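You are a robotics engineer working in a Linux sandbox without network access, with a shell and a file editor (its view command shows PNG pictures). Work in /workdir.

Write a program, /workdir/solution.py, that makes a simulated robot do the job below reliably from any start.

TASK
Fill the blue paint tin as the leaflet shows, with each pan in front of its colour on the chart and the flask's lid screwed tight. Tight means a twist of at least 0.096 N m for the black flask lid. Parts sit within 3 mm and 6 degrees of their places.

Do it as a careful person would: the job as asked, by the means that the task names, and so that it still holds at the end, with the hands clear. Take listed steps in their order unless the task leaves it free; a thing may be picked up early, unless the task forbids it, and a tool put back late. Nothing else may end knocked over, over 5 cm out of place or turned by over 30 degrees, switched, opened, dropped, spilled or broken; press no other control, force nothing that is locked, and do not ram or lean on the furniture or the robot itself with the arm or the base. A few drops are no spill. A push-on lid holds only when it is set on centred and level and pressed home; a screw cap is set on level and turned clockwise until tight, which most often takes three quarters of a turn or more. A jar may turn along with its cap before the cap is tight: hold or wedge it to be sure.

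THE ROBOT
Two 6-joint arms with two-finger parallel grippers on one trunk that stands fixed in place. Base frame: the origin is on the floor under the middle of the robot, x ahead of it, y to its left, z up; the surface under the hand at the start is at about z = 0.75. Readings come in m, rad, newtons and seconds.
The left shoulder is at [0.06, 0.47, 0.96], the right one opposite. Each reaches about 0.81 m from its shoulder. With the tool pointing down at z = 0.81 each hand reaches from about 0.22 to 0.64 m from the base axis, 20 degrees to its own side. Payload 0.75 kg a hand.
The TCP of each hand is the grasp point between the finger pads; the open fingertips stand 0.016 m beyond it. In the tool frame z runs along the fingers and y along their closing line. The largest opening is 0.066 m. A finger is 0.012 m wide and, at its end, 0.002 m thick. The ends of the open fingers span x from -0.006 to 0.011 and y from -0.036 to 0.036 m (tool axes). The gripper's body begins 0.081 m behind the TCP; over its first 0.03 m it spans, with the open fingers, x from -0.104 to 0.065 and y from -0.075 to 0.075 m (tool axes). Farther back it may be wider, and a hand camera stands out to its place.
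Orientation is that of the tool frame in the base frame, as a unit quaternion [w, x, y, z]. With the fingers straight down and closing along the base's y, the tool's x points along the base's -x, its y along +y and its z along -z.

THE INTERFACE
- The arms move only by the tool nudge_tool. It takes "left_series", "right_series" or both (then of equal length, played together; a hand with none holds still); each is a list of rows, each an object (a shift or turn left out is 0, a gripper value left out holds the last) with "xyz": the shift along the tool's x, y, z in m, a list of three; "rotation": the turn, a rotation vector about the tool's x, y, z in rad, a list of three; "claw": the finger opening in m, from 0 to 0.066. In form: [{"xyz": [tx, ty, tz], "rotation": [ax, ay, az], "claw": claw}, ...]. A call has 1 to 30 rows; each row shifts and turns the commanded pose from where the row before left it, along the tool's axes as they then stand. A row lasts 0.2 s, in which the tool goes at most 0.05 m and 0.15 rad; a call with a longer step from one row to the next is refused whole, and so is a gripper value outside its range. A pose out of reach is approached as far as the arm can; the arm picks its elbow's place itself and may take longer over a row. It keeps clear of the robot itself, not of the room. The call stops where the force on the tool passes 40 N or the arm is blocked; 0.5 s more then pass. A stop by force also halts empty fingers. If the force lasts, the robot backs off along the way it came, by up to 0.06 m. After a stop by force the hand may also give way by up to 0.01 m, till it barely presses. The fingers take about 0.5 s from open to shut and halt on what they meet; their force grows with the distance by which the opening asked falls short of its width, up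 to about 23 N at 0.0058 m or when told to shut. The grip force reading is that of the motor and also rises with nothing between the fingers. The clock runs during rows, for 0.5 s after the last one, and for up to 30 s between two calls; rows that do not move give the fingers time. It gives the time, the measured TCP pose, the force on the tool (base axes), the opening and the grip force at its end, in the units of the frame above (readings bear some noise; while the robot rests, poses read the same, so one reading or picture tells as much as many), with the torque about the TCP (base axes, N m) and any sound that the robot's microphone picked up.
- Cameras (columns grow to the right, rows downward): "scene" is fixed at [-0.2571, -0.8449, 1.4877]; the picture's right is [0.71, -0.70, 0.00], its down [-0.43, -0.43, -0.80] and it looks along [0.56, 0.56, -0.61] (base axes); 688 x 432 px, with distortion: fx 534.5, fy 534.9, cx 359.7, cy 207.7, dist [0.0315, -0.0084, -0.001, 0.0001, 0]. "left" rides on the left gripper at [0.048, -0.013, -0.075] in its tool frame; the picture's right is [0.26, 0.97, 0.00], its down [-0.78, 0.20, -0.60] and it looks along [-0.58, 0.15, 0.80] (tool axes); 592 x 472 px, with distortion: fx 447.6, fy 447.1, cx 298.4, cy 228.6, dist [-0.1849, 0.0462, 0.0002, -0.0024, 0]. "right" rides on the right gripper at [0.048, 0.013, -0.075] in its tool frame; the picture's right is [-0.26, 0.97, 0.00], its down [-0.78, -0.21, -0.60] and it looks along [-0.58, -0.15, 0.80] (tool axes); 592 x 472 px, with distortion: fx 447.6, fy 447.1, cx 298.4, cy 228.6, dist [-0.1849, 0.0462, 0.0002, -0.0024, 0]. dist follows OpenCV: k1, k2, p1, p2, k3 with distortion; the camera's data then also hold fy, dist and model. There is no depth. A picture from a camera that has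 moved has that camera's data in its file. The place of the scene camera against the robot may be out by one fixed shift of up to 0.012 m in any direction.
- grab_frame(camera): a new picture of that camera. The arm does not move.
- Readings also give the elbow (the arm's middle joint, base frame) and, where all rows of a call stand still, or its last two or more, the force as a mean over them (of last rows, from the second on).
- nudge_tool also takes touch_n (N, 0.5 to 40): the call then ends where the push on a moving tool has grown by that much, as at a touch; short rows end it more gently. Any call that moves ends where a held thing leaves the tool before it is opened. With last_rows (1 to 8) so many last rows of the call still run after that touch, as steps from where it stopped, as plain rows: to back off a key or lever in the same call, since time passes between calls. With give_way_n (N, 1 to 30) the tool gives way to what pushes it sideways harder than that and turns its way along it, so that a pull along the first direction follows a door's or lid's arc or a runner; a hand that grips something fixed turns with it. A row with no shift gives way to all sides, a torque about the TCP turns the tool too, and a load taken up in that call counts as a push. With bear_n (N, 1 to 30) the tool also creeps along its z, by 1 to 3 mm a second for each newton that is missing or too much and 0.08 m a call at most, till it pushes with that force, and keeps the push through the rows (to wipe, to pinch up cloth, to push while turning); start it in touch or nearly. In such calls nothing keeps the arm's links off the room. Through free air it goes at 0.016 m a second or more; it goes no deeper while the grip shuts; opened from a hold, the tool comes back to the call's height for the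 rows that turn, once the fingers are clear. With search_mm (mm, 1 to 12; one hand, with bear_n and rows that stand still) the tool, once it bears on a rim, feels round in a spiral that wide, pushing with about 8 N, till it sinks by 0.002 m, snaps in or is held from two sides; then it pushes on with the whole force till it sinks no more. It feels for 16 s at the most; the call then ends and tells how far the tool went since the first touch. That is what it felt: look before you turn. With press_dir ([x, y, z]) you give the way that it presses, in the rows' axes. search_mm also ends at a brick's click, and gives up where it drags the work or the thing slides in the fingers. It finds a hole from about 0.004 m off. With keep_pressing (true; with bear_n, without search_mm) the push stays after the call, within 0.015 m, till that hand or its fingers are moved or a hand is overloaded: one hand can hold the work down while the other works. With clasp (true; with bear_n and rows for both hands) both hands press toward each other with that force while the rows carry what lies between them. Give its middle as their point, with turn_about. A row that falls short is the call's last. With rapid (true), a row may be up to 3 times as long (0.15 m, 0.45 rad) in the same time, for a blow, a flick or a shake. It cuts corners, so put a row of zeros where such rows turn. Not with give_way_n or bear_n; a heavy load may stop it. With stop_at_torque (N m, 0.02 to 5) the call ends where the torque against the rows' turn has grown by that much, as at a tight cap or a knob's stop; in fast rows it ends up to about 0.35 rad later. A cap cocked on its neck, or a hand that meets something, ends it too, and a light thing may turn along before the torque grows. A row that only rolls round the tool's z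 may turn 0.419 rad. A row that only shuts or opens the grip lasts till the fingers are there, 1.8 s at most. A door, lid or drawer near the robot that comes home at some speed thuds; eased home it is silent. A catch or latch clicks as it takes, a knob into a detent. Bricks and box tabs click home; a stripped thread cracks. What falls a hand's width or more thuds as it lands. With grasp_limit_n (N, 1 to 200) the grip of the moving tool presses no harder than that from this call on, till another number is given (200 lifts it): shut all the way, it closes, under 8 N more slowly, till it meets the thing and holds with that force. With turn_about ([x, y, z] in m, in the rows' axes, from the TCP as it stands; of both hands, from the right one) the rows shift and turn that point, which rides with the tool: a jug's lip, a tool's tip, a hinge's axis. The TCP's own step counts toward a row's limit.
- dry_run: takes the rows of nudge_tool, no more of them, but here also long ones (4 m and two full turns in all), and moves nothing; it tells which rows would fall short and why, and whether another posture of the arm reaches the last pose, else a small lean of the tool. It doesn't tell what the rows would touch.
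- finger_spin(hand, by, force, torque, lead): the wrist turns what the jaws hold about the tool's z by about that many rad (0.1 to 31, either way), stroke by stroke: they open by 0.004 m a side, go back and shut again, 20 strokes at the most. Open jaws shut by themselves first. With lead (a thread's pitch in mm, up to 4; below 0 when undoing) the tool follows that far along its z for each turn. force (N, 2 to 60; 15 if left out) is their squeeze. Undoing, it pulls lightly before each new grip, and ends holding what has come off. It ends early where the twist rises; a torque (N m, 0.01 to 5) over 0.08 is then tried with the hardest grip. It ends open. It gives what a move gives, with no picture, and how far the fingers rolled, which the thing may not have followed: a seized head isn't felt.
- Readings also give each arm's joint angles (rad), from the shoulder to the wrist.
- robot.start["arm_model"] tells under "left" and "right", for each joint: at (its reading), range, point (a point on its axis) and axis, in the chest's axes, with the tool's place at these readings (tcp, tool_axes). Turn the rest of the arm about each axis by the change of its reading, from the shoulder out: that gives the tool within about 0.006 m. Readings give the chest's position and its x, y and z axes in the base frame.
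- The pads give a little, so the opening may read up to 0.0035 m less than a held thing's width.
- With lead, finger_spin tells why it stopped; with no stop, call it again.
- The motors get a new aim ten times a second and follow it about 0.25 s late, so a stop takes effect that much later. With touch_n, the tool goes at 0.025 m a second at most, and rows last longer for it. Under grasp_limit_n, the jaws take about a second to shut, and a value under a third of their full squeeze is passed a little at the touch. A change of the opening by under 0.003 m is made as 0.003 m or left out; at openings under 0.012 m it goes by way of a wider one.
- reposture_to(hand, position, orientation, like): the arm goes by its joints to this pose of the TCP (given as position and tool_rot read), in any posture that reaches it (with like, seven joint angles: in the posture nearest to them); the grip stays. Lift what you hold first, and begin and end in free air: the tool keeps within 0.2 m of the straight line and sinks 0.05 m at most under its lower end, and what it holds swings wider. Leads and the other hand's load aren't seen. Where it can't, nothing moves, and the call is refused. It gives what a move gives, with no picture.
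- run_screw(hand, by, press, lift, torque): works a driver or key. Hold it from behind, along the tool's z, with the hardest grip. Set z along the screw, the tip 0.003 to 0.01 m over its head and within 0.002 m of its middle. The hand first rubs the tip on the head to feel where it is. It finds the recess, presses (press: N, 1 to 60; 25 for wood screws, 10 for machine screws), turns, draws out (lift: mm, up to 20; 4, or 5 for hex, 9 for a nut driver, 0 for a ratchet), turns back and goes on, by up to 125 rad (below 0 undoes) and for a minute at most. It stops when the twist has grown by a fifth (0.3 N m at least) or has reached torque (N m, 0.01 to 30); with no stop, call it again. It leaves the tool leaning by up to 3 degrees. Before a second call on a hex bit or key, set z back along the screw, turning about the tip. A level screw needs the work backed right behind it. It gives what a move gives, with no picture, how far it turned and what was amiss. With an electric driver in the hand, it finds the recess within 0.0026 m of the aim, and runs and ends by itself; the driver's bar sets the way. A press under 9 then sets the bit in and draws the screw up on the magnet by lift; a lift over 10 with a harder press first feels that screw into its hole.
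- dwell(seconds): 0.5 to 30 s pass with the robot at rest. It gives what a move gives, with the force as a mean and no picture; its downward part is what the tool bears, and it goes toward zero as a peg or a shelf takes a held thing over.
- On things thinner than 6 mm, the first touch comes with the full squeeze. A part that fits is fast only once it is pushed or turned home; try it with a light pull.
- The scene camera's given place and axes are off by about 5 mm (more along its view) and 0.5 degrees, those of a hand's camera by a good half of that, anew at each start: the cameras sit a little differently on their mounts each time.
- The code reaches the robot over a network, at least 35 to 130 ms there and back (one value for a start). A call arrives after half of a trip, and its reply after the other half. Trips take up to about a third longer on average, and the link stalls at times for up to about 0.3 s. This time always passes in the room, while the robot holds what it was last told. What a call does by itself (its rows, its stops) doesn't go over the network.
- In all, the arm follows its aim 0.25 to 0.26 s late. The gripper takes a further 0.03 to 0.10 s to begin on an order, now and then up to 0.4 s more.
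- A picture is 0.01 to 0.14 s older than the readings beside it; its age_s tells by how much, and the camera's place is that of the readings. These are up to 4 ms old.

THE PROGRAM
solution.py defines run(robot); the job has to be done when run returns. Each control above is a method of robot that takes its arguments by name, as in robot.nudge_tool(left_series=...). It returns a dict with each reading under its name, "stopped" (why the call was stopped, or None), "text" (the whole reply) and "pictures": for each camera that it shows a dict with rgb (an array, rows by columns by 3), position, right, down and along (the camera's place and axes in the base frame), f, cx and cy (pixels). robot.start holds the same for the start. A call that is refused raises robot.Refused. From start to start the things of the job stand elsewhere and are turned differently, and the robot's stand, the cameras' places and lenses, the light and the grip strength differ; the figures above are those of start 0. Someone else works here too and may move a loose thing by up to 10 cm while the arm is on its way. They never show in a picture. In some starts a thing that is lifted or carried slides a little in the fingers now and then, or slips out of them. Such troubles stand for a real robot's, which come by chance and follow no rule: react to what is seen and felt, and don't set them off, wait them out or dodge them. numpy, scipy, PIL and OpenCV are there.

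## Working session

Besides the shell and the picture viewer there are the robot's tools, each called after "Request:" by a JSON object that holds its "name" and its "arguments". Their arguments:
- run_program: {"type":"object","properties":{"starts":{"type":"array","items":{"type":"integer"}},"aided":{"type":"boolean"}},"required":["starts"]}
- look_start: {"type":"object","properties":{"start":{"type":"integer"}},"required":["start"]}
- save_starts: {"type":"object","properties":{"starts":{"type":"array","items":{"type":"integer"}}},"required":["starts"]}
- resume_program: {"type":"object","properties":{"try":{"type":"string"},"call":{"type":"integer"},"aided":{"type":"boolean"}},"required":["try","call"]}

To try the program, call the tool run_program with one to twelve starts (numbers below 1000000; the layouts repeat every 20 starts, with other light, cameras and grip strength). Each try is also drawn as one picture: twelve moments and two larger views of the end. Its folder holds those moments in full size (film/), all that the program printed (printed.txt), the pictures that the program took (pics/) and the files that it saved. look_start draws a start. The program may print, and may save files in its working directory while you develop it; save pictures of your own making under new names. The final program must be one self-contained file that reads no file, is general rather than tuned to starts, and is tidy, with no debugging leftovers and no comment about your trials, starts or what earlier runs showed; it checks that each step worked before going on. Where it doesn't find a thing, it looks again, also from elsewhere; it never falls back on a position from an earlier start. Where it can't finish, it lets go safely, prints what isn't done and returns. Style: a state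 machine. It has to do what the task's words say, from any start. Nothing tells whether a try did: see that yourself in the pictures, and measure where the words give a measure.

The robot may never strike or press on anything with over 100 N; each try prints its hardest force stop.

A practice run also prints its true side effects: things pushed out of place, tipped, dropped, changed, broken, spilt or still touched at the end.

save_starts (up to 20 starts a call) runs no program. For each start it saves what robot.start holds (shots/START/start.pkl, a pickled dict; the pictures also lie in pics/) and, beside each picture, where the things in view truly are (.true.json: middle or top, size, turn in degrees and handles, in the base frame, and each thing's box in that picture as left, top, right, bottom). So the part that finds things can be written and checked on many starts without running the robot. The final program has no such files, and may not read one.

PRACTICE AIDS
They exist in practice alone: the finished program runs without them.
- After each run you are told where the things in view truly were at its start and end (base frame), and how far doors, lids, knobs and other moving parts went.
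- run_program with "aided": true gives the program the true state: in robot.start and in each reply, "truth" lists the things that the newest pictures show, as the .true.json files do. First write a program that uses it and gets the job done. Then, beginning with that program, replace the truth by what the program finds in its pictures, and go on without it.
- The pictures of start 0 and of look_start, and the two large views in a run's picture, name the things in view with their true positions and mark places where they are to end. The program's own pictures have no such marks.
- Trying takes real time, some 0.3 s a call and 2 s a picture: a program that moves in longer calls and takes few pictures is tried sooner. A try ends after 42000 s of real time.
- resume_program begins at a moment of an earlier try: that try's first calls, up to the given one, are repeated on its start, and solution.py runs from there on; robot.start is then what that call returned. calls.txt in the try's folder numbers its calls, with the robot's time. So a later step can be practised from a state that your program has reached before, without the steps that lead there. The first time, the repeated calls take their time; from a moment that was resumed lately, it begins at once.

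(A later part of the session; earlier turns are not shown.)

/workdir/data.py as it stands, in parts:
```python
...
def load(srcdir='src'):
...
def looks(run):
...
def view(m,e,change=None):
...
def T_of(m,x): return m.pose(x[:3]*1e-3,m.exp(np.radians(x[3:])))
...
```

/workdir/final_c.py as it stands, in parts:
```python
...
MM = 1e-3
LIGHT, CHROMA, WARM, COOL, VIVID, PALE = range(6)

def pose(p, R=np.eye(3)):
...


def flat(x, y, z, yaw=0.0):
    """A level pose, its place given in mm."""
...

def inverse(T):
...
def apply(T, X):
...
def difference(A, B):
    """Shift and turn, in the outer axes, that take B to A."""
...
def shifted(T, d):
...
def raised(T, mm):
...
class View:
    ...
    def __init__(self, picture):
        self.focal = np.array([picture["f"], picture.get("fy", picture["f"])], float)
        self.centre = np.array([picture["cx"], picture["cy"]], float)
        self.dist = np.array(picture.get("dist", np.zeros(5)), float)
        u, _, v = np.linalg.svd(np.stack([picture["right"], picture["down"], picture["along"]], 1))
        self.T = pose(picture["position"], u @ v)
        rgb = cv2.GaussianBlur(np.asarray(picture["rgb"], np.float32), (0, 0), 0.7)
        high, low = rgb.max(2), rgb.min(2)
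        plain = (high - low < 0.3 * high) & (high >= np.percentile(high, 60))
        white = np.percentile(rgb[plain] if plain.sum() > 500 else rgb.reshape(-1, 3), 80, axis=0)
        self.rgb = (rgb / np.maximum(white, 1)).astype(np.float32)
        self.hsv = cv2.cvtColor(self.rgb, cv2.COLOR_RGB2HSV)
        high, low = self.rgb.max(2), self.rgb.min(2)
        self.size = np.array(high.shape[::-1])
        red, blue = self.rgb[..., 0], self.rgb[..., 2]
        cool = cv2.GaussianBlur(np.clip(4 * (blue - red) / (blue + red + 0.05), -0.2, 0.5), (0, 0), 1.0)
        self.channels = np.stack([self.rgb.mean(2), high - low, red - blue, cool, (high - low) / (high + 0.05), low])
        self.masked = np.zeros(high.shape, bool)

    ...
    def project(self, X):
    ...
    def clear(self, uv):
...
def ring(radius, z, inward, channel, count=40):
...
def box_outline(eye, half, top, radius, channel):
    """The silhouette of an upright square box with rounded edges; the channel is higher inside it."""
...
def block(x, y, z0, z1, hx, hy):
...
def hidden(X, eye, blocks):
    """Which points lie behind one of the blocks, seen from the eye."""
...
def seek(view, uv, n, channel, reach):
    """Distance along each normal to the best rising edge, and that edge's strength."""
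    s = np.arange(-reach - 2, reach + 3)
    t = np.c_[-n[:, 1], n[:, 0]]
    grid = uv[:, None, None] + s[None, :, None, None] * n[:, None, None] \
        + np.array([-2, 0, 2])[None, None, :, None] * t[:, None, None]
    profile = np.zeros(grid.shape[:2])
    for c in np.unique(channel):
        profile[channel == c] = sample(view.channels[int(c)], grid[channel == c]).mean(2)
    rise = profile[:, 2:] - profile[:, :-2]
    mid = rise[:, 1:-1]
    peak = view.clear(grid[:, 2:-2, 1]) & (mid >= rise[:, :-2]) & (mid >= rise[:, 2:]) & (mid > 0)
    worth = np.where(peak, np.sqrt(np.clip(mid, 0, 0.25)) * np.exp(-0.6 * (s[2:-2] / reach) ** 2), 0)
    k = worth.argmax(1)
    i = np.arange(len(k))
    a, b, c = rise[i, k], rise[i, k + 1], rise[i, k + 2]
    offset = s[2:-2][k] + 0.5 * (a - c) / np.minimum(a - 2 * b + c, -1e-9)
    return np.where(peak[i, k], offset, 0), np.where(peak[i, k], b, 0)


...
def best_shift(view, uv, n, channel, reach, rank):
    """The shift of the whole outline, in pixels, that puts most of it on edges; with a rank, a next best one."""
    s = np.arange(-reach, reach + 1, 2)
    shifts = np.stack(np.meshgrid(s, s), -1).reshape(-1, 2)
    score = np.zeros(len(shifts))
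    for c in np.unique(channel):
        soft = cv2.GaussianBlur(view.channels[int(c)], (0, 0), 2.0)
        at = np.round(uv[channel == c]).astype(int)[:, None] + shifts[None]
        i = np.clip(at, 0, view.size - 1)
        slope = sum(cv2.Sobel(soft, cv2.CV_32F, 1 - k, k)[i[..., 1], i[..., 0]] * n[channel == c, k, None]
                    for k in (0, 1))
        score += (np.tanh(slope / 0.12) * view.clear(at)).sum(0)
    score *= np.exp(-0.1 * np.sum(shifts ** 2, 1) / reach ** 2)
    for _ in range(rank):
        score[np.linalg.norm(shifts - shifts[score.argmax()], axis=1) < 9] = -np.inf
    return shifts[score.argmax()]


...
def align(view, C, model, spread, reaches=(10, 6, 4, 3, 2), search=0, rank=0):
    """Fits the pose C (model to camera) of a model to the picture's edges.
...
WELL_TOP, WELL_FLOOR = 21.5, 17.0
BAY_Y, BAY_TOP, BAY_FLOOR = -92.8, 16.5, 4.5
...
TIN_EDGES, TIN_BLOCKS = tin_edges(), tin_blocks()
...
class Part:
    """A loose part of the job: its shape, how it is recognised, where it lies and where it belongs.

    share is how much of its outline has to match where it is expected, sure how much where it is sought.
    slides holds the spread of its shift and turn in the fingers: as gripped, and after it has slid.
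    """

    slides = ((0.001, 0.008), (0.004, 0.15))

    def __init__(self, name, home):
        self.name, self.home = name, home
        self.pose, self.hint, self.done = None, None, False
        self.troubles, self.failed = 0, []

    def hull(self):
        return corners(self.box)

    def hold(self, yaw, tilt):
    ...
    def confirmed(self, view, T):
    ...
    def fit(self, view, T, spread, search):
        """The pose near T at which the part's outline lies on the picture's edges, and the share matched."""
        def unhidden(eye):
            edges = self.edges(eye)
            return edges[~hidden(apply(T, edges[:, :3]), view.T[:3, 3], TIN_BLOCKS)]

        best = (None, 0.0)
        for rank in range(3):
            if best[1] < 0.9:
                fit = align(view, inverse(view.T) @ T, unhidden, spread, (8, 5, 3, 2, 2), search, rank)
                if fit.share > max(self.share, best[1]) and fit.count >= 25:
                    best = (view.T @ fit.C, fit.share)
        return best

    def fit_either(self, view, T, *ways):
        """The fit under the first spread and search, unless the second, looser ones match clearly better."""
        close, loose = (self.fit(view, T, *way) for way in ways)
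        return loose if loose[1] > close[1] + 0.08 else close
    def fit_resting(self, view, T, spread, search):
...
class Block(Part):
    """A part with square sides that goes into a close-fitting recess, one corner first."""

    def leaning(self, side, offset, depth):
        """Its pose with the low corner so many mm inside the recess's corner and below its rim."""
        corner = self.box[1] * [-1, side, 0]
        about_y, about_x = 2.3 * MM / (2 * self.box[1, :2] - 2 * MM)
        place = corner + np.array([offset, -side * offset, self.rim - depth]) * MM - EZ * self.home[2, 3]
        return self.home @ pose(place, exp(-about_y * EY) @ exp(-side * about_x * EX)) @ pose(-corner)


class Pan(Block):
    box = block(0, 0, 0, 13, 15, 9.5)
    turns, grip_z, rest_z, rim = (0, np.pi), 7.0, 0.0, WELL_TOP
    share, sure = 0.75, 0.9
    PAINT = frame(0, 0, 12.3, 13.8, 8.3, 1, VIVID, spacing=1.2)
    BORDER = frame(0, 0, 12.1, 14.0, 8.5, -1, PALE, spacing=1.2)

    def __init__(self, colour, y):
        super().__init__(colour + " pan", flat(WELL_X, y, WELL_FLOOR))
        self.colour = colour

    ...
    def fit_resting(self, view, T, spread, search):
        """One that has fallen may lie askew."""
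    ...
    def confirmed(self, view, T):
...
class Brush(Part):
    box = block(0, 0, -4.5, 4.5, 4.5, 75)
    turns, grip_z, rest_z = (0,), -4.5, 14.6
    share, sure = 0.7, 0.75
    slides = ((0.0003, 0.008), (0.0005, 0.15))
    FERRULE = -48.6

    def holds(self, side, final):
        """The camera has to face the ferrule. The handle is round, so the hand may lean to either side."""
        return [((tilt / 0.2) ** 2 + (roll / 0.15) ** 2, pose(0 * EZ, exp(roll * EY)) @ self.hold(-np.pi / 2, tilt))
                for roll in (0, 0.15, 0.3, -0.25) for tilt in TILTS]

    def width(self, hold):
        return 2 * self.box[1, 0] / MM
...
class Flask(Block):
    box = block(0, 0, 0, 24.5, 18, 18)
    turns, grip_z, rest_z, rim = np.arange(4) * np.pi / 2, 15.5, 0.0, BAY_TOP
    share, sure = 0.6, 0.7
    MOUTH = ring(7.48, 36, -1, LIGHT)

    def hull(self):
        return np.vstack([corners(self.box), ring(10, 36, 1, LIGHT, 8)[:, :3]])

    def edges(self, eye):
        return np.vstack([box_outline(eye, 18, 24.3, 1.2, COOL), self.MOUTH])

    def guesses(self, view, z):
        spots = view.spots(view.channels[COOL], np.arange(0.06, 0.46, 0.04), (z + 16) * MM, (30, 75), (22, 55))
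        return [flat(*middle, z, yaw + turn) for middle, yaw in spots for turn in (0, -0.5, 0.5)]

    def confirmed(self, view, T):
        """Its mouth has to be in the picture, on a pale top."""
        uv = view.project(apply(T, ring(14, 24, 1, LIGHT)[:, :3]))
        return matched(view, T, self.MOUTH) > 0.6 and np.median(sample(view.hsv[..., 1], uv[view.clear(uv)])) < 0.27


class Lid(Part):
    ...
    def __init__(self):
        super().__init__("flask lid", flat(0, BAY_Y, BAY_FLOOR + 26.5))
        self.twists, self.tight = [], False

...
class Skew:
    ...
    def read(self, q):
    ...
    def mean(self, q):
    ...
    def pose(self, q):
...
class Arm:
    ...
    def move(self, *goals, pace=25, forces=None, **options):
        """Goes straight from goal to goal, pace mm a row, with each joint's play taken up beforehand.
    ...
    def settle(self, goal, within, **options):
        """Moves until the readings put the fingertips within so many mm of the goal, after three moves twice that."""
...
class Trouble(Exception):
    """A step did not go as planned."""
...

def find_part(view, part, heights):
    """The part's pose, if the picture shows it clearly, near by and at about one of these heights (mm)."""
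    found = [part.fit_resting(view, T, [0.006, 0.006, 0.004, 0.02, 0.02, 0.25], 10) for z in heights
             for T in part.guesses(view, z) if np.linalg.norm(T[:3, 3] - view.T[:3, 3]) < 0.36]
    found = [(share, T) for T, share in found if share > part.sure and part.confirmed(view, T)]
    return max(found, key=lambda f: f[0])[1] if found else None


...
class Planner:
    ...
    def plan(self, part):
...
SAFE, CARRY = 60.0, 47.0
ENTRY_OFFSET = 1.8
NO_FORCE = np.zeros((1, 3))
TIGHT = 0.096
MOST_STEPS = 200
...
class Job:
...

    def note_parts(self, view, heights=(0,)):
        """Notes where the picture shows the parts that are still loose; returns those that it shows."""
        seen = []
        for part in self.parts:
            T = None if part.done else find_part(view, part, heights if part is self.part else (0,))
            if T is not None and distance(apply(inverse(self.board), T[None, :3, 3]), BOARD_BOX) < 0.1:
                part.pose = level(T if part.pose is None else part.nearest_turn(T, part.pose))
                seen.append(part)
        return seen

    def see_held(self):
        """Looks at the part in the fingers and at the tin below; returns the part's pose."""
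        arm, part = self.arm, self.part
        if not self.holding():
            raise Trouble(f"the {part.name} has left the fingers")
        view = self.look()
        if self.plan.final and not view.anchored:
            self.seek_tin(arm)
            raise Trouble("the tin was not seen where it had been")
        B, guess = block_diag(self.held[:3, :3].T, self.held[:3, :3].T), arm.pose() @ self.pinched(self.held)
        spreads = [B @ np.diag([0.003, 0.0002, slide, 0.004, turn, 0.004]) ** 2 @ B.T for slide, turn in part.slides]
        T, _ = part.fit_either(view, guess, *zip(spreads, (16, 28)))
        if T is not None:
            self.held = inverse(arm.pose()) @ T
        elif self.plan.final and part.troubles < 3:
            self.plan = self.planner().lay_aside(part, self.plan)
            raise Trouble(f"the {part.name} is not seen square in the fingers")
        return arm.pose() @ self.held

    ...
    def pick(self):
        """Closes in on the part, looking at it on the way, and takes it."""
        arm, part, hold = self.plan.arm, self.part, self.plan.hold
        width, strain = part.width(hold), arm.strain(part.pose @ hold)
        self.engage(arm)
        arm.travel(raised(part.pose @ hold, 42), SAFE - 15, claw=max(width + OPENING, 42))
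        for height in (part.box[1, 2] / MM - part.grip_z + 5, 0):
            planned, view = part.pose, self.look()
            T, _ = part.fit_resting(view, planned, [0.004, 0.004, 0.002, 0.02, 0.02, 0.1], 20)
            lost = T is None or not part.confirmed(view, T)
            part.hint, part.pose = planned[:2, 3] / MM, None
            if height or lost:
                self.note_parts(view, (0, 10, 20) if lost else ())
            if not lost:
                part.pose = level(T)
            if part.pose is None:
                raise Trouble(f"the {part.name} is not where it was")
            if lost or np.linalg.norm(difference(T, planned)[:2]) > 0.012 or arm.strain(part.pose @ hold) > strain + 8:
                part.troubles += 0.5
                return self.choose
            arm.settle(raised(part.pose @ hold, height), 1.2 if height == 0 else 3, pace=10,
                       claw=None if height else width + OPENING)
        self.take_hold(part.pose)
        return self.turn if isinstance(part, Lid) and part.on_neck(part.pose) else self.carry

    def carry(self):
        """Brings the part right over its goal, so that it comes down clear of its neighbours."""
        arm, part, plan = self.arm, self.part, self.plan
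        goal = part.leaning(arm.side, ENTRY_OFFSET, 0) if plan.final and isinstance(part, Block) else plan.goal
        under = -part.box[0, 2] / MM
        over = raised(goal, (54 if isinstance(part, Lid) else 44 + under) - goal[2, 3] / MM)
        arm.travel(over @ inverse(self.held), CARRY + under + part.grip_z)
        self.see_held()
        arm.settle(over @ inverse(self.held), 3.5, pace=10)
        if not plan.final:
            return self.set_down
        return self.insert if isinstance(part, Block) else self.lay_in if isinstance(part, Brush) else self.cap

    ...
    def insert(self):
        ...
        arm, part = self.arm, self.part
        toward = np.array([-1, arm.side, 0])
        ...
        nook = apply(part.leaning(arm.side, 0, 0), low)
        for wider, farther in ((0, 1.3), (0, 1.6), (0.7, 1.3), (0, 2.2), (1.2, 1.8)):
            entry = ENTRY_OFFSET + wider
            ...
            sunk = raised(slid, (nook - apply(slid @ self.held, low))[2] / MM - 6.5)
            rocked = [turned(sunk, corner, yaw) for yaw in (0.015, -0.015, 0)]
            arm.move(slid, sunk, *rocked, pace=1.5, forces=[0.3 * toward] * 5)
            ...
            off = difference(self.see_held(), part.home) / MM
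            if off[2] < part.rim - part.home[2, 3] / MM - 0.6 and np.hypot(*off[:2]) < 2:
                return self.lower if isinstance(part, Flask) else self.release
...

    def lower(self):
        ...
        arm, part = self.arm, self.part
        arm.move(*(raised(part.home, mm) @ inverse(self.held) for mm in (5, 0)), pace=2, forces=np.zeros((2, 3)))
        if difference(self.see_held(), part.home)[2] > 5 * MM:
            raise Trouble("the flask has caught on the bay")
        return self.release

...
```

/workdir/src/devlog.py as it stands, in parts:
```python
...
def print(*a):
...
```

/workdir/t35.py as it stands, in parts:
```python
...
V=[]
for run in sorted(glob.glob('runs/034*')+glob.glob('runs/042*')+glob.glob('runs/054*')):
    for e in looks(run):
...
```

```bash
cd /workdir && cp -r src src_bak54 && cat > ed.py <<'E'
def sub(f,a,b):
    f='src/'+f+'.py';s=open(f).read(); assert s.count(a)==1,(f,a,s.count(a)); open(f,'w').write(s.replace(a,b))
E
python3 - <<'E'
from ed import sub
sub('vis','LIGHT, CHROMA, WARM, COOL, VIVID, PALE = range(6)','LIGHT, CHROMA, WARM, COOL, VIVID, PALE, LIGHT_OR_DARK = range(7)')
sub('vis','''        red, blue = self.rgb[..., 0], self.rgb[..., 2]
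        cool = cv2.GaussianBlur(np.clip(4 * (blue - red) / (blue + red + 0.05), -0.2, 0.5), (0, 0), 1.0)
        self.channels = np.stack([self.rgb.mean(2), high - low, red - blue, cool, (high - low) / (high + 0.05), low])
''','''        light, red, blue = self.rgb.mean(2), self.rgb[..., 0], self.rgb[..., 2]
        cool = cv2.GaussianBlur(np.clip(4 * (blue - red) / (blue + red + 0.05), -0.3, 0.5), (0, 0), 1.0)
        self.channels = [light, high - low, red - blue, cool, (high - low) / (high + 0.05), low, light]
''')
sub('vis','''    rise = profile[:, 2:] - profile[:, :-2]
''','''    rise = profile[:, 2:] - profile[:, :-2]
    rise = np.where(channel[:, None] == LIGHT_OR_DARK, np.abs(rise), rise)
''')
sub('vis','''        score += (np.tanh(slope / 0.12) * view.clear(at)).sum(0)
''','''        score += (np.tanh((np.abs(slope) if c == LIGHT_OR_DARK else slope) / 0.12) * view.clear(at)).sum(0)
''')
sub('model','''    slides holds the spread of its shift and turn in the fingers: as gripped, and after it has slid.
    """

    slides = ((0.001, 0.008), (0.004, 0.15))
''','''    slides holds the spread of its shift and turn in the fingers: as gripped, and after it has slid.
    glared names the channel in which glare may wipe out or reverse its edges.
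    """

    slides, glared = ((0.001, 0.008), (0.004, 0.15)), None
''')
sub('model','''        def unhidden(eye):
            edges = self.edges(eye)
            return edges[~hidden(apply(T, edges[:, :3]), view.T[:3, 3], TIN_BLOCKS)]

        best = (None, 0.0)
        for rank in range(3):
            if best[1] < 0.9:
                fit = align(view, inverse(view.T) @ T, unhidden, spread, (8, 5, 3, 2, 2), search, rank)
                if fit.share > max(self.share, best[1]) and fit.count >= 25:
                    best = (view.T @ fit.C, fit.share)
        return best
''','''        def unhidden(eye):
            edges = self.edges(eye)
            edges = edges[~hidden(apply(T, edges[:, :3]), view.T[:3, 3], TIN_BLOCKS)]
            edges[glare & (edges[:, 9] == self.glared), 9] = LIGHT_OR_DARK
            return edges

        best = (None, 0.0)
        for rank, glare in [(rank, False) for rank in range(3)] + [(0, True)] * (self.glared is not None):
            if best[1] < 0.9:
                fit = align(view, inverse(view.T) @ T, unhidden, spread, (8, 5, 3, 2, 2), search, rank)
                share = fit.share - 0.12 * glare
                if share > max(self.share, best[1]) and fit.count >= 25:
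                    best = (view.T @ fit.C, share)
        return best
''')
sub('model','''    share, sure = 0.6, 0.7
    MOUTH = ring(7.48, 36, -1, LIGHT)
''','''    share, sure, glared = 0.6, 0.7, COOL
    MOUTH, NECK = ring(7.48, 36, -1, LIGHT), block(0, 0, 24, 36, 9, 9)
''')
sub('model','''        return np.vstack([box_outline(eye, 18, 24.3, 1.2, COOL), self.MOUTH])
''','''        body = box_outline(eye, 18, 24.3, 1.2, COOL)
        return np.vstack([body[~hidden(body[:, :3], eye, [self.NECK])], self.MOUTH])
''')
sub('model','''        spots = view.spots(view.channels[COOL], np.arange(0.06, 0.46, 0.04), (z + 16) * MM, (30, 75), (22, 55))
''','''        """It is bluer than the board, and in bright light its top is paler."""
        spots = view.spots(view.channels[COOL], np.arange(-0.22, 0.46, 0.04), (z + 16) * MM, (30, 75), (22, 55))
        spots += view.spots(view.channels[PALE], (0.75, 0.85, 0.95), (z + 24) * MM, (30, 48), (28, 42))
''')
sub('model','''    share, sure = 0.7, 0.75

    def __init__(self):''','''    share, sure, glared = 0.7, 0.75, LIGHT

    def __init__(self):''')
sub('find','''    """The part's pose, if the picture shows it clearly, near by and at about one of these heights (mm)."""
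    found = [part.fit_resting(view, T, [0.006, 0.006, 0.004, 0.02, 0.02, 0.25], 10) for z in heights
             for T in part.guesses(view, z) if np.linalg.norm(T[:3, 3] - view.T[:3, 3]) < 0.36]
''','''    """The part's pose, if the picture shows it clearly and near by; one that is lost may lie in or on the tin."""
    guesses = [T for z in ((0, 10, 20) if lost else (0,)) for T in part.guesses(view, z)] + [part.home] * lost
    found = [part.fit_resting(view, T, [0.006, 0.006, 0.004, 0.02, 0.02, 0.25], 10)
             for T in guesses if np.linalg.norm(T[:3, 3] - view.T[:3, 3]) < 0.36]
''')
sub('find','def find_part(view, part, heights):','def find_part(view, part, lost):')
sub('job','''    def note_parts(self, view, heights=(0,)):
        """Notes where the picture shows the parts that are still loose; returns those that it shows."""
        seen = []
        for part in self.parts:
            T = None if part.done else find_part(view, part, heights if part is self.part else (0,))
''','''    def note_parts(self, view, known=None):
        """Notes where the picture shows the loose parts, but for a known one; returns those that it shows."""
        seen = []
        for part in self.parts:
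            T = None if part.done or part is known else find_part(view, part, part is self.part)
''')
sub('job','self.note_parts(view, (0, 10, 20) if lost else ())','self.note_parts(view, None if lost else part)')
sub('job','''    def see_held(self):
        """Looks at the part in the fingers and at the tin below; returns the part's pose."""''','''    def see_held(self, tin_needed=False):
        """Looks at the part in the fingers and at the tin below; returns the part's pose."""''')
sub('job','        if self.plan.final and not view.anchored:\n','        if tin_needed and not view.anchored:\n')
sub('job','''        self.see_held()
        arm.settle(over''','''        self.see_held(plan.final)
        arm.settle(over''')
sub('job','''        for wider, farther in ((0, 1.3), (0, 1.6), (0.7, 1.3), (0, 2.2), (1.2, 1.8)):''','''        for wider, farther, rock in INSERTIONS:''')
sub('job','for yaw in (0.015, -0.015, 0)]','for yaw in (rock, -rock, 0)]')
sub('job','ENTRY_OFFSET = 1.8\n','ENTRY_OFFSET = 1.8\nINSERTIONS = ((0, 1.3, 0.015), (0, 1.6, 0.025), (0.7, 1.3, 0.035), (0, 2.2, 0.015), (1.2, 1.8, 0.035))\n')
sub('job','part.home[2, 3] / MM - 0.6 and','part.home[2, 3] / MM - part.entered and')
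sub('model','''    """A part with square sides that goes into a close-fitting recess, one corner first."""
''','''    """A part with square sides that goes into a close-fitting recess, one corner first.

    rim is the height of the recess's edge, entered how far below that its foot lies once it is in.
    """
''')
sub('model','turns, grip_z, rest_z, rim = (0, np.pi), 7.0, 0.0, WELL_TOP','turns, grip_z, rest_z, rim, entered = (0, np.pi), 7.0, 0.0, WELL_TOP, 0.6')
sub('model','turns, grip_z, rest_z, rim = np.arange(4) * np.pi / 2, 15.5, 0.0, BAY_TOP','turns, grip_z, rest_z, rim, entered = np.arange(4) * np.pi / 2, 15.5, 0.0, BAY_TOP, 1.3')
sub('job','''        arm.move(*(raised(part.home, mm) @ inverse(self.held) for mm in (5, 0)), pace=2, forces=np.zeros((2, 3)))
        if difference(self.see_held(), part.home)[2] > 5 * MM:
            raise Trouble("the flask has caught on the bay")
''','''        for mm in (5, 0):
            arm.move(raised(part.home, mm) @ inverse(self.held), pace=2, forces=NO_FORCE)
            if difference(self.see_held(), part.home)[2] > (mm + 4.5) * MM:
                raise Trouble("the flask has caught on the bay")
''')
E
cat > t37.py <<'E'
from data import *
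from collections import Counter
import time
src,mode=sys.argv[1],sys.argv[2]
m=load(src);MM=1e-3;new='bak' not in src
def changer(run,hand,level,cast):
    im=cv2.imread(f'{run}/pics/000_{hand}.png')[...,::-1].astype(np.float32)
    hi,lo=im.max(2),im.min(2);pl=(hi-lo<0.3*hi)&(hi>=np.percentile(hi,60));w=np.percentile(im[pl],80,axis=0)
    g=level/w*np.array([cast**.5,1,cast**-.5])
    def f(rgb):
        x=rgb*g/255
        return (255*np.where(x<0.85,x,0.85+0.15*np.tanh((x-0.85)/0.15))).round().astype(np.uint8)
    return f
runs=sorted(glob.glob('runs/042*')+glob.glob('runs/054*'))
if mode!='plain': runs=[r for r in runs if '042' in r]
C=Counter();bad=[];t0=time.time()
for run in runs:
    L=looks(run)
    for name in ('flask','flask lid'):
        part=m.Lid() if 'lid' in name else m.Flask('flask',m.flat(0,m.BAY_Y,m.BAY_FLOOR))
        picks=[e for e in L if e['part']==name and e['state']=='PICK' and e['fits'] and e['fits'][0][2] is not None]
        T0=T_of(m,picks[0]['fits'][0][2]) if picks else m.flat(115,-245 if 'lid' in name else -175,0)
        last=picks[0]['n'] if picks else 999
        for e in L:
            ch=None if mode=='plain' else changer(run,e['h'],*eval(mode)) if e['state'] in('SURVEY','SEARCH','INSPECT') or e['part']==name else None
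            if e['n']<=last and (e['state'] in('SURVEY','SEARCH') or e['n']==last):
                v=view(m,e,ch)
                if v.clear(v.project(m.apply(T0,part.hull()))).mean()>0.8 and np.linalg.norm(v.T[:3,3]-T0[:3,3])<0.35:
                    T=m.find_part(v,part,False if new else (0,))
                    r='none' if T is None else 'ok' if np.linalg.norm(T[:2,3]-T0[:2,3])<0.007 else 'WRONG'
                    C[name,'find',r]+=1
                    if r!='ok': bad.append((run[14:],e['n'],name,r))
                elif e['state']!='PICK' and mode=='plain':
                    T=m.find_part(v,part,True if new else (0,10,20))
                    if T is not None and np.linalg.norm(T[:2,3]-T0[:2,3])>0.01: bad.append((run[14:],e['n'],name,'FALSE',(T[:3,3]/MM).round().tolist()))
            fs=[f for f in e['fits'] if f[0]==name and f[2] is not None]
            if fs:
                v=view(m,e,ch);T1=T_of(m,fs[0][2])
                T,s=part.fit(v,m.shifted(T1,np.array([.5,-.7,.3])*MM),[.002,.002,.001,.008,.008,.01],16)
                r='none' if T is None else 'ok' if np.linalg.norm(T[:3,3]-T1[:3,3])<0.001 else 'off'
                if r=='ok' and e['state']=='PICK' and not part.confirmed(v,T): r='unconfirmed'
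                C[name,'fit',r]+=1
                if r!='ok': bad.append((run[14:],e['n'],name,e['state'],r,round(s,2),None if T is None else round(float(np.linalg.norm(T[:3,3]-T1[:3,3])/MM),1)))
print(src,mode,sorted(C.items()),round(time.time()-t0));print('   ',bad[:25])
E
export OMP_NUM_THREADS=1; (timeout 570 python3 t37.py src plain > /tmp/a.txt 2>&1 & timeout 570 python3 t37.py src_bak54 plain > /tmp/b.txt 2>&1; wait); cat /tmp/b.txt /tmp/a.txt
```

```text
src_bak54 plain [(('flask', 'find', 'none'), 10), (('flask', 'find', 'ok'), 58), (('flask', 'fit', 'ok'), 184), (('flask lid', 'find', 'WRONG'), 3), (('flask lid', 'find', 'none'), 3), (('flask lid', 'find', 'ok'), 50), (('flask lid', 'fit', 'ok'), 158)] 386
    [('62', 5, 'flask lid', 'none'), ('64', 73, 'flask', 'none'), ('171', 6, 'flask lid', 'none'), ('225', 75, 'flask', 'none'), ('225', 5, 'flask lid', 'WRONG'), ('225', 8, 'flask lid', 'WRONG'), ('225', 10, 'flask lid', 'WRONG'), ('250', 64, 'flask', 'none'), ('254', 5, 'flask lid', 'none'), ('82', 6, 'flask', 'none'), ('82', 69, 'flask', 'none'), ('82', 70, 'flask', 'none'), ('82', 83, 'flask', 'none'), ('82', 84, 'flask', 'none'), ('82', 89, 'flask', 'none'), ('82', 94, 'flask', 'none')]
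```

```bash
cd /workdir && ls && cat build.sh && wc -l src/*.py && cat src/job.py
```

```text
__pycache__
an1.py
an10.py
an2.py
an3.py
an4.py
an5.py
an6.py
an7.py
an8.py
an9.py
ba.pkl
ba0.py
ba1.py
build.sh
cal1.py
cal2.py
cal3.py
cal4.py
cal5.py
cal6.py
cal7.py
data.py
dev.py
ed.py
expo.py
final_a.py
final_b.py
final_c.py
fing0.py
fing1.py
fing2.py
fing3.py
flaskviews.pkl
fp.pkl
hue.py
kin0.py
lay.py
look1.py
mode.txt
mont.py
old
ov.py
pics
runs
sheet.py
shots
slides.py
solution.py
src
src_bak25
src_bak27
src_bak33
src_bak54
start0
t1.py
t10.py
t11.py
t12.py
t13.py
t14.py
t15.py
t16.py
t17.py
t18.py
t19.py
t2.py
t20.py
t21.py
t22.py
t23.py
t24.py
t25.py
t26.py
t27.py
t28.py
t29.py
t3.py
t30.py
t31.py
t32.py
t33.py
t34.py
t35.py
t36.py
t37.py
t4.py
t5.py
t6.py
t7.py
t8.py
t9.py
v
views9.pkl
#!/bin/bash
cd /workdir; out=""; for n in "$@"; do out="$out src/$n.py"; done; cat $out > solution.py; python3 -m py_compile solution.py && wc -l solution.py
   333 src/arm.py
    67 src/devlog.py
    32 src/exp1.py
    13 src/exp10.py
    18 src/exp11.py
    29 src/exp12.py
     9 src/exp13.py
    46 src/exp2.py
    37 src/exp3.py
    35 src/exp4.py
    65 src/exp5.py
    13 src/exp6.py
    25 src/exp7.py
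    28 src/exp8.py
    26 src/exp9.py
    12 src/expcap.py
    75 src/find.py
   460 src/job.py
   104 src/kin.py
   323 src/model.py
     7 src/only.py
   113 src/plan.py
    25 src/resume.py
   317 src/vis.py
  2212 total


# The job

PARK = {"left": (0.28, 0.42, 1.08), "right": (0.24, -0.38, 1.08)}
TIN_LOOKS = ((0.45, 0.06, 0), (0.38, 0, -0.4), (0.52, 0.14, 0), (0.38, 0.18, 0.3), (0.48, -0.04, -0.6), (0.3, 0.08, 0))
SAFE, CARRY = 60.0, 47.0
ENTRY_OFFSET = 1.8
INSERTIONS = ((0, 1.3, 0.015), (0, 1.6, 0.025), (0.7, 1.3, 0.035), (0, 2.2, 0.015), (1.2, 1.8, 0.035))
NO_FORCE = np.zeros((1, 3))
TIGHT = 0.096
MOST_STEPS = 200


def swung(T, point, by):
    """The hand's pose turned about its wrist so that the point moves sideways by so much."""
    wrist = apply(T, -TIP[:3, 3] - HAND * EZ)
    spoke = point - wrist
    by = by - EZ * (by @ spoke) / spoke[2]
    return pose(wrist, exp(np.cross(spoke, by) / (spoke @ spoke))) @ pose(-wrist) @ T


class Job:
    """The state machine: each state does one step, checks it and returns the next state."""

    def __init__(self, robot):
        self.robot = robot
        self.arms = [Arm(robot, hand) for hand in HANDS]
        self.parts, self.board = [], np.eye(4)
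        self.arm, self.part, self.plan, self.held = self.arms[0], None, None, None

    def run(self):
        state = self.prepare
        while state:
            try:
                state = state()
            except (Trouble, self.robot.Refused, np.linalg.LinAlgError) as trouble:
                print("Trouble:", trouble)
                state = None if state == self.finish else self.recover if self.part else self.finish

    def planner(self):
        return Planner(self.arms, self.parts, self.board)

    # Moving between the work and the waiting places

    def waiting_pose(self, arm, y=None):
        x, park_y, z = PARK[arm.hand]
        return inverse(arm.skew.anchor) @ pose([x, park_y if y is None else y, z], facing())

    def gate(self, arm):
        return self.waiting_pose(arm, arm.skew.anchor[1, 3] + arm.side * 0.18)

    def park(self, arm):
        if not arm.parked:
            arm.move(arm.above(arm.pose(), SAFE), self.gate(arm), self.waiting_pose(arm), pace=35)
            arm.parked = True

    def engage(self, arm):
        for other in self.arms:
            if other is not arm:
                self.park(other)
        if arm.parked:
            arm.move(self.gate(arm), pace=35)
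        arm.parked, self.arm = False, arm

    # Looking

    def look(self):
        """Takes a picture and corrects the arm's pose by the tin in it; view.anchored tells whether it could."""
        arm, view = self.arm, self.arm.picture()
        bare = view.masked
        for part in self.parts:
            if part.done or (part is self.part and self.held is not None):
                T = part.pose if part.done else arm.pose() @ self.held
                view.cover(apply(inverse(view.T) @ T, part.hull()), 3)
        fit = follow_tin(arm, view) if arm.skew.samples else None
        if fit is None:
            fit = find_tin(view)
            if fit is not None:
                self.place_tin(level(view.T @ fit.C))
        if fit is not None:
            T = inverse(fit.C) @ inverse(arm.mount)
            B = lever(T[:3, 3])
            arm.skew.learn(arm.q, T, B @ fit.covariance @ B.T * 2)
        view.T, view.masked, view.anchored = arm.pose() @ arm.mount, bare, fit is not None
        return view

    def place_tin(self, found):
        """Takes note of the tin's being found afresh at this pose in the axes used so far."""
        if not self.arm.skew.samples:
            anchor = self.arm.skew.anchor @ found
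            for arm in self.arms:
                if not arm.skew.samples:
                    arm.skew.anchor = anchor
        elif np.linalg.norm(found[:2, 3]) > 0.015 or abs(heading(found)) > 0.1:
            change = inverse(flat(*found[:2, 3] / MM, 0, heading(found)))
            self.board = change @ self.board
            for arm in self.arms:
                arm.skew.rebase(change)
            for part in self.parts:
                if part.pose is not None and not part.done:
                    part.pose = change @ part.pose

    def look_at(self, arm, target, yaw, away):
        T = arm.viewpoint(target, yaw, away)
        if T is None:
            return None
        self.engage(arm)
        arm.travel(T, SAFE, claw=WIDEST if self.held is None else None)
        return self.look()

    def seek_tin(self, arm):
        """Looks from above, from one place after another, until the tin is in the picture."""
        for x, y, yaw in TIN_LOOKS:
            target = apply(inverse(arm.skew.anchor), [x, y, BOARD_GUESS * MM]) / MM
            view = self.look_at(arm, target, yaw * arm.side, 380)
            if view and view.anchored:
                return
        raise Trouble("the paint tin was not found")

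    def note_parts(self, view, known=None):
        """Notes where the picture shows the loose parts, but for a known one; returns those that it shows."""
        seen = []
        for part in self.parts:
            T = None if part.done or part is known else find_part(view, part, part is self.part)
            if T is not None and distance(apply(inverse(self.board), T[None, :3, 3]), BOARD_BOX) < 0.1:
                part.pose = level(T if part.pose is None else part.nearest_turn(T, part.pose))
                seen.append(part)
        return seen

    def see_held(self, tin_needed=False):
        """Looks at the part in the fingers and at the tin below; returns the part's pose."""
        arm, part = self.arm, self.part
        if not self.holding():
            raise Trouble(f"the {part.name} has left the fingers")
        view = self.look()
        if tin_needed and not view.anchored:
            self.seek_tin(arm)
            raise Trouble("the tin was not seen where it had been")
        B, guess = block_diag(self.held[:3, :3].T, self.held[:3, :3].T), arm.pose() @ self.pinched(self.held)
        spreads = [B @ np.diag([0.003, 0.0002, slide, 0.004, turn, 0.004]) ** 2 @ B.T for slide, turn in part.slides]
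        T, _ = part.fit_either(view, guess, *zip(spreads, (16, 28)))
        if T is not None:
            self.held = inverse(arm.pose()) @ T
        elif self.plan.final and part.troubles < 3:
            self.plan = self.planner().lay_aside(part, self.plan)
            raise Trouble(f"the {part.name} is not seen square in the fingers")
        return arm.pose() @ self.held

    def holding(self):
        return self.held is not None and abs(self.arm.gap + 1 - self.part.width(self.plan.hold)) < 3

    def misheld(self):
        """Whether the part sits so deep or so askew in the fingers that their tips may meet the tin first."""
        off = difference(inverse(self.held), self.plan.hold)
        return off[2] < -2.3 * MM or np.linalg.norm(off[3:]) > 0.2

    def pinched(self, held):
        """The nearest pose in the fingers that the two flat pads allow."""
        return step(unstep(held @ self.plan.hold) * [1, 0, 1, 0, 1, 0]) @ inverse(self.plan.hold)

    def take_hold(self, T):
        """Shuts the fingers on the part, which lies at T."""
        self.arm.grip(0)
        self.held = self.pinched(inverse(self.arm.pose()) @ T)
        if not self.holding():
            raise Trouble(f"the fingers missed the {self.part.name}")

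    def touch(self):
        for arm in self.arms:
            arm.skew.touches += 1

    # States

    def prepare(self):
        """Calibrates the hand cameras and clears the space over the table."""
        for arm in reversed(self.arms):
            known, waiting = arm.find_mount(View(self.robot.start["pictures"][arm.hand])), self.waiting_pose(arm)
            arm.move(arm.above(arm.pose(), waiting[2, 3] / MM - 30), waiting, claw=WIDEST)
            arm.parked = True
            for y in (0.3, 0.2, 0.1):
                if not known:
                    arm.move(self.waiting_pose(arm, arm.side * y))
                    known = arm.find_mount(arm.picture())
                    arm.move(self.waiting_pose(arm))
        return self.locate_tin

    def locate_tin(self):
        """Finds the tin and reads from its chart which pan belongs in which well."""
        arm, colours = self.arms[0], None
        self.seek_tin(arm)
        for yaw, y in ((-0.7, 20), (-1.3, 0), (0, 0), (-0.4, -40), (-1.0, 50)):
            if colours is None:
                view = self.look_at(arm, (70, y, 0), yaw, 260)
                colours = read_chart(view) if view and view.anchored else None
        if colours is None:
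            raise Trouble("the colour chart could not be read")
        self.parts = [Pan(colour, y) for colour, y in zip(colours, WELL_YS)]
        self.parts += [Brush("brush", flat(CLIP_X, np.mean(CLIP_YS), CLIP_SEAT + 4.5)),
                       Flask("flask", flat(0, BAY_Y, BAY_FLOOR)), Lid()]
        return self.survey

    def survey(self):
        """Each hand takes its bearings from the tin and looks over its end of the board."""
        for arm in self.arms:
            for y, yaw, away in ((30, 0.8, 270), (70, 0.5, 240), (0, 1.2, 240), (60, 1.2, 300), (0, 0.3, 330)):
                view = None if arm.skew.samples else self.look_at(arm, (50, arm.side * y, 0), -arm.side * yaw, away)
                if view and view.anchored:
                    self.note_parts(view)
            view = self.look_at(arm, (50, arm.side * 190, 0), -arm.side * 0.3, 260)
            if view:
                self.note_parts(view)
        return self.choose

    def choose(self):
        """Takes the next part in the leaflet's order and plans its way."""
        self.part, self.plan = next((part for part in self.parts if not part.done), None), None
        if self.part is None:
            return self.inspect
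        if self.part.troubles > 10:
            return self.finish
        if self.part.pose is None:
            return self.search
        self.plan = self.planner().plan(self.part)
        self.part.pose = self.part.pose @ flat(0, 0, 0, self.plan.turn)
        return self.pick

    def search(self):
        """Looks for the part where it was last, then all over the board."""
        part = self.part
        places = [(x, y) for y in (190, -190, 0, 260, -250, 90, -90) for x in (0, 110)]
        if part.hint is not None:
            places = sorted(places + [tuple(part.hint)], key=lambda place: np.linalg.norm(place - part.hint))
        for turn in (0.3, 0.9):
            for x, y in places:
                for arm in sorted(self.arms, key=lambda arm: -arm.side * y):
                    view = self.look_at(arm, (x, y, 0), -arm.side * turn * (y > -220), 220)
                    if view:
                        break
                if view and part in self.note_parts(view, (0, 10, 20)):
                    return self.choose
        print(f"The {part.name} was not found.")
        return self.finish

    def pick(self):
        """Closes in on the part, looking at it on the way, and takes it."""
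        arm, part, hold = self.plan.arm, self.part, self.plan.hold
        width, strain = part.width(hold), arm.strain(part.pose @ hold)
        self.engage(arm)
        arm.travel(raised(part.pose @ hold, 42), SAFE - 15, claw=max(width + OPENING, 42))
        for height in (part.box[1, 2] / MM - part.grip_z + 5, 0):
            planned, view = part.pose, self.look()
            T, _ = part.fit_resting(view, planned, [0.004, 0.004, 0.002, 0.02, 0.02, 0.1], 20)
            lost = T is None or not part.confirmed(view, T)
            part.hint, part.pose = planned[:2, 3] / MM, None
            if height or lost:
                self.note_parts(view, None if lost else part)
            if not lost:
                part.pose = level(T)
            if part.pose is None:
                raise Trouble(f"the {part.name} is not where it was")
            if lost or np.linalg.norm(difference(T, planned)[:2]) > 0.012 or arm.strain(part.pose @ hold) > strain + 8:
                part.troubles += 0.5
                return self.choose
            arm.settle(raised(part.pose @ hold, height), 1.2 if height == 0 else 3, pace=10,
                       claw=None if height else width + OPENING)
        self.take_hold(part.pose)
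        return self.turn if isinstance(part, Lid) and part.on_neck(part.pose) else self.carry

    def carry(self):
        """Brings the part right over its goal, so that it comes down clear of its neighbours."""
        arm, part, plan = self.arm, self.part, self.plan
        goal = part.leaning(arm.side, ENTRY_OFFSET, 0) if plan.final and isinstance(part, Block) else plan.goal
        under = -part.box[0, 2] / MM
        over = raised(goal, (54 if isinstance(part, Lid) else 44 + under) - goal[2, 3] / MM)
        arm.travel(over @ inverse(self.held), CARRY + under + part.grip_z)
        self.see_held(plan.final)
        arm.settle(over @ inverse(self.held), 3.5, pace=10)
        if not plan.final:
            return self.set_down
        return self.insert if isinstance(part, Block) else self.lay_in if isinstance(part, Brush) else self.cap

    def set_down(self):
        """Leaves the part on the board for the next hold."""
        arm, goal = self.arm, self.plan.goal
        arm.move(raised(goal, 5) @ inverse(self.held), pace=10)
        self.see_held()
        arm.move(raised(goal, -0.3) @ inverse(self.held), pace=3, forces=NO_FORCE)
        return self.release

    def insert(self):
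        """Dips one corner into the recess, slides it against the two walls and lowers the part along them."""
        arm, part = self.arm, self.part
        toward = np.array([-1, arm.side, 0])
        low = part.box[1] * toward
        nook = apply(part.leaning(arm.side, 0, 0), low)
        for wider, farther, rock in INSERTIONS:
            entry = ENTRY_OFFSET + wider
            arm.settle(part.leaning(arm.side, entry, -3) @ inverse(self.held), 1.5, pace=8)
            self.see_held()
            for depth in (2.0, 3.5):
                arm.move(part.leaning(arm.side, entry, depth) @ inverse(self.held), pace=2, forces=NO_FORCE)
                corner = apply(arm.pose() @ self.held, low)
                if corner[2] < nook[2] - 0.8 * MM:
                    break
            slid = swung(arm.pose(), corner, nook - corner + toward * farther * MM)
            sunk = raised(slid, (nook - apply(slid @ self.held, low))[2] / MM - 6.5)
            rocked = [turned(sunk, corner, yaw) for yaw in (rock, -rock, 0)]
            arm.move(slid, sunk, *rocked, pace=1.5, forces=[0.3 * toward] * 5)
            self.touch()
            off = difference(self.see_held(), part.home) / MM
            if off[2] < part.rim - part.home[2, 3] / MM - part.entered and np.hypot(*off[:2]) < 2:
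                return self.lower if isinstance(part, Flask) else self.release
            if self.misheld():
                break
        self.plan = self.planner().lay_aside(part, self.plan)
        raise Trouble(f"the {part.name} does not go in")

    def lower(self):
        """Straightens the flask in the bay and lowers it to the floor."""
        arm, part = self.arm, self.part
        for mm in (5, 0):
            arm.move(raised(part.home, mm) @ inverse(self.held), pace=2, forces=NO_FORCE)
            if difference(self.see_held(), part.home)[2] > (mm + 4.5) * MM:
                raise Trouble("the flask has caught on the bay")
        return self.release

    def lay_in(self):
        """Lays the brush into both clips."""
        arm, part = self.arm, self.part
        arm.settle(raised(part.home, 8) @ inverse(self.held), 0.9, pace=8)
        self.see_held()
        arm.move(raised(part.home, -0.5) @ inverse(self.held), pace=2, forces=NO_FORCE)
        self.touch()
        return self.release

    def cap(self):
        """Sets the lid level on the flask's neck."""
        arm, goal = self.arm, self.plan.goal
        for _ in range(4):
            arm.settle(raised(goal, 14) @ inverse(self.held), 1.0, pace=8)
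            self.see_held()
            arm.move(raised(goal, 2) @ inverse(self.held), pace=2, forces=NO_FORCE)
            self.touch()
            if self.part.on_thread(self.see_held()):
                return self.turn
        raise Trouble("the lid does not go on the neck")

    def turn(self):
        """One clockwise stroke under a light push, in steps that get shorter once the twist rises.

        The lid is tight when the twist has grown to twice the measure, or stays past it while the fingers slip.
        """
        arm, lid = self.arm, self.part
        start, angle = heading(arm.pose() @ self.held), 0.0
        while angle < np.pi and len(lid.twists) < MOST_STEPS:
            rising = lid.rises(2).max() > 0.6 * TIGHT
            angle += np.radians(5 if rising else 15)
            height = (arm.pose() @ self.held)[2, 3] / MM
            goal = flat(0, BAY_Y, height - 2, start - angle) @ inverse(self.held)
            if arm.strain(goal) > (4 if angle > STROKE else 1e6):
                return self.regrip
            arm.move(goal, pace=11, forces=[-2.5 * rising * EZ])
            lid.twists.append(arm.twist())
            lid.tight = lid.rises(4).mean() > 2 * TIGHT or lid.rises(12).mean() > 1.4 * TIGHT
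            if lid.tight:
                self.touch()
                return self.release
        return self.regrip if len(lid.twists) < MOST_STEPS else self.release

    def regrip(self):
        """Opens the fingers, turns the hand back and takes the lid anew."""
        arm, lid, hold = self.arm, self.part, self.plan.hold
        T = raised(lid.home, 1.5) @ flat(0, 0, 0, heading(arm.pose() @ self.held))
        for _ in range(12):
            if arm.strain(T @ flat(0, 0, 0, lid.turns[1]) @ hold) < max(arm.strain(T @ hold), 1.5):
                T = T @ flat(0, 0, 0, lid.turns[1])
        lid.pose, self.held = T, None
        self.touch()
        arm.grip(lid.width(hold) + OPENING)
        arm.move(T @ hold, pace=10)
        self.look()
        arm.settle(T @ hold, 1.5, pace=10)
        self.take_hold(T)
        return self.turn

    def release(self):
        """Lets go, draws back and looks where the part has come to lie."""
        arm, part = self.arm, self.part
        part.pose, self.held = level(arm.pose() @ self.held), None
        arm.grip(part.width(self.plan.hold) + OPENING - 2)
        arm.move(raised(arm.pose(), 42 if isinstance(part, Brush) else 22))
        if isinstance(part, Brush):
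            arm.grip(42)
        lean = 0.1 if isinstance(part, Block) else 0.015
        T, _ = part.fit_resting(self.look(), part.pose, [0.003, 0.003, 0.003, lean, lean, 0.1], 16)
        if T is None:
            raise Trouble(f"the {part.name} is not where it was put")
        part.pose = level(T)
        part.done = self.plan.final and part.seated(T)
        if self.plan.final and not part.done:
            raise Trouble(f"the {part.name} does not sit in its place")
        pans = self.parts[:len(WELL_YS)]
        return self.inspect if part in pans and all(pan.done for pan in pans) else self.choose

    def inspect(self):
        """Looks over the tin; a part that none of the pictures shows in its place any more is taken up again."""
        doubted = [part for part in self.parts if part.done and not isinstance(part, Flask)]
        arm = self.arms[0]
        for y, yaw, away in ((0, -0.9, 260), (-50, -0.4, 200), (60, -0.4, 200), (-40, -1.3, 200)):
            view = self.look_at(arm, (10, y, 20), yaw, away) if doubted else None
            for part in list(doubted) if view and view.anchored else ():
                T, _ = part.fit(view, part.home, [0.003, 0.003, 0.0007, 0.01, 0.01, 0.05], 10)
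                if T is not None and part.seated(T):
                    doubted.remove(part)
        for part in doubted:
            part.hint, part.pose, part.done = part.home[:2, 3] / MM, None, False
            part.troubles += 4
        return self.finish if all(part.done for part in self.parts) else self.choose

    def recover(self):
        """Frees the hand after a step that went wrong, and starts on the part anew."""
        arm, part = self.arm, self.part
        part.troubles += 1
        if part.troubles > 15:
            return self.finish
        if self.plan:
            part.failed.append(self.plan)
        for each in self.arms:
            each.play.doubt(each.q, 3)
        if self.holding():
            if isinstance(part, Lid) and part.on_neck(arm.pose() @ self.held):
                return self.release
            if len(part.failed) % 3 == 0 or part.troubles > 10:
                self.plan = self.planner().lay_aside(part, self.plan)
            arm.rise(CARRY)
            return self.carry
        if self.held is not None:
            part.hint, part.pose, self.held = arm.pose()[:2, 3] / MM, None, None
        if arm.gap < 38:
            arm.grip(arm.gap + OPENING)
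        arm.rise(CARRY)
        return self.choose

    def finish(self):
        """Takes the hands clear and tells what is left undone."""
        if self.held is not None:
            self.arm.grip(self.arm.gap + OPENING)
        for part in self.parts:
            if not part.done:
                print(f"Not done: the {part.name}.")
        if not self.parts:
            print("Not done: the whole job.")
        for arm in self.arms:
            self.park(arm)
        return None


def run(robot):
    Job(robot).run()
```

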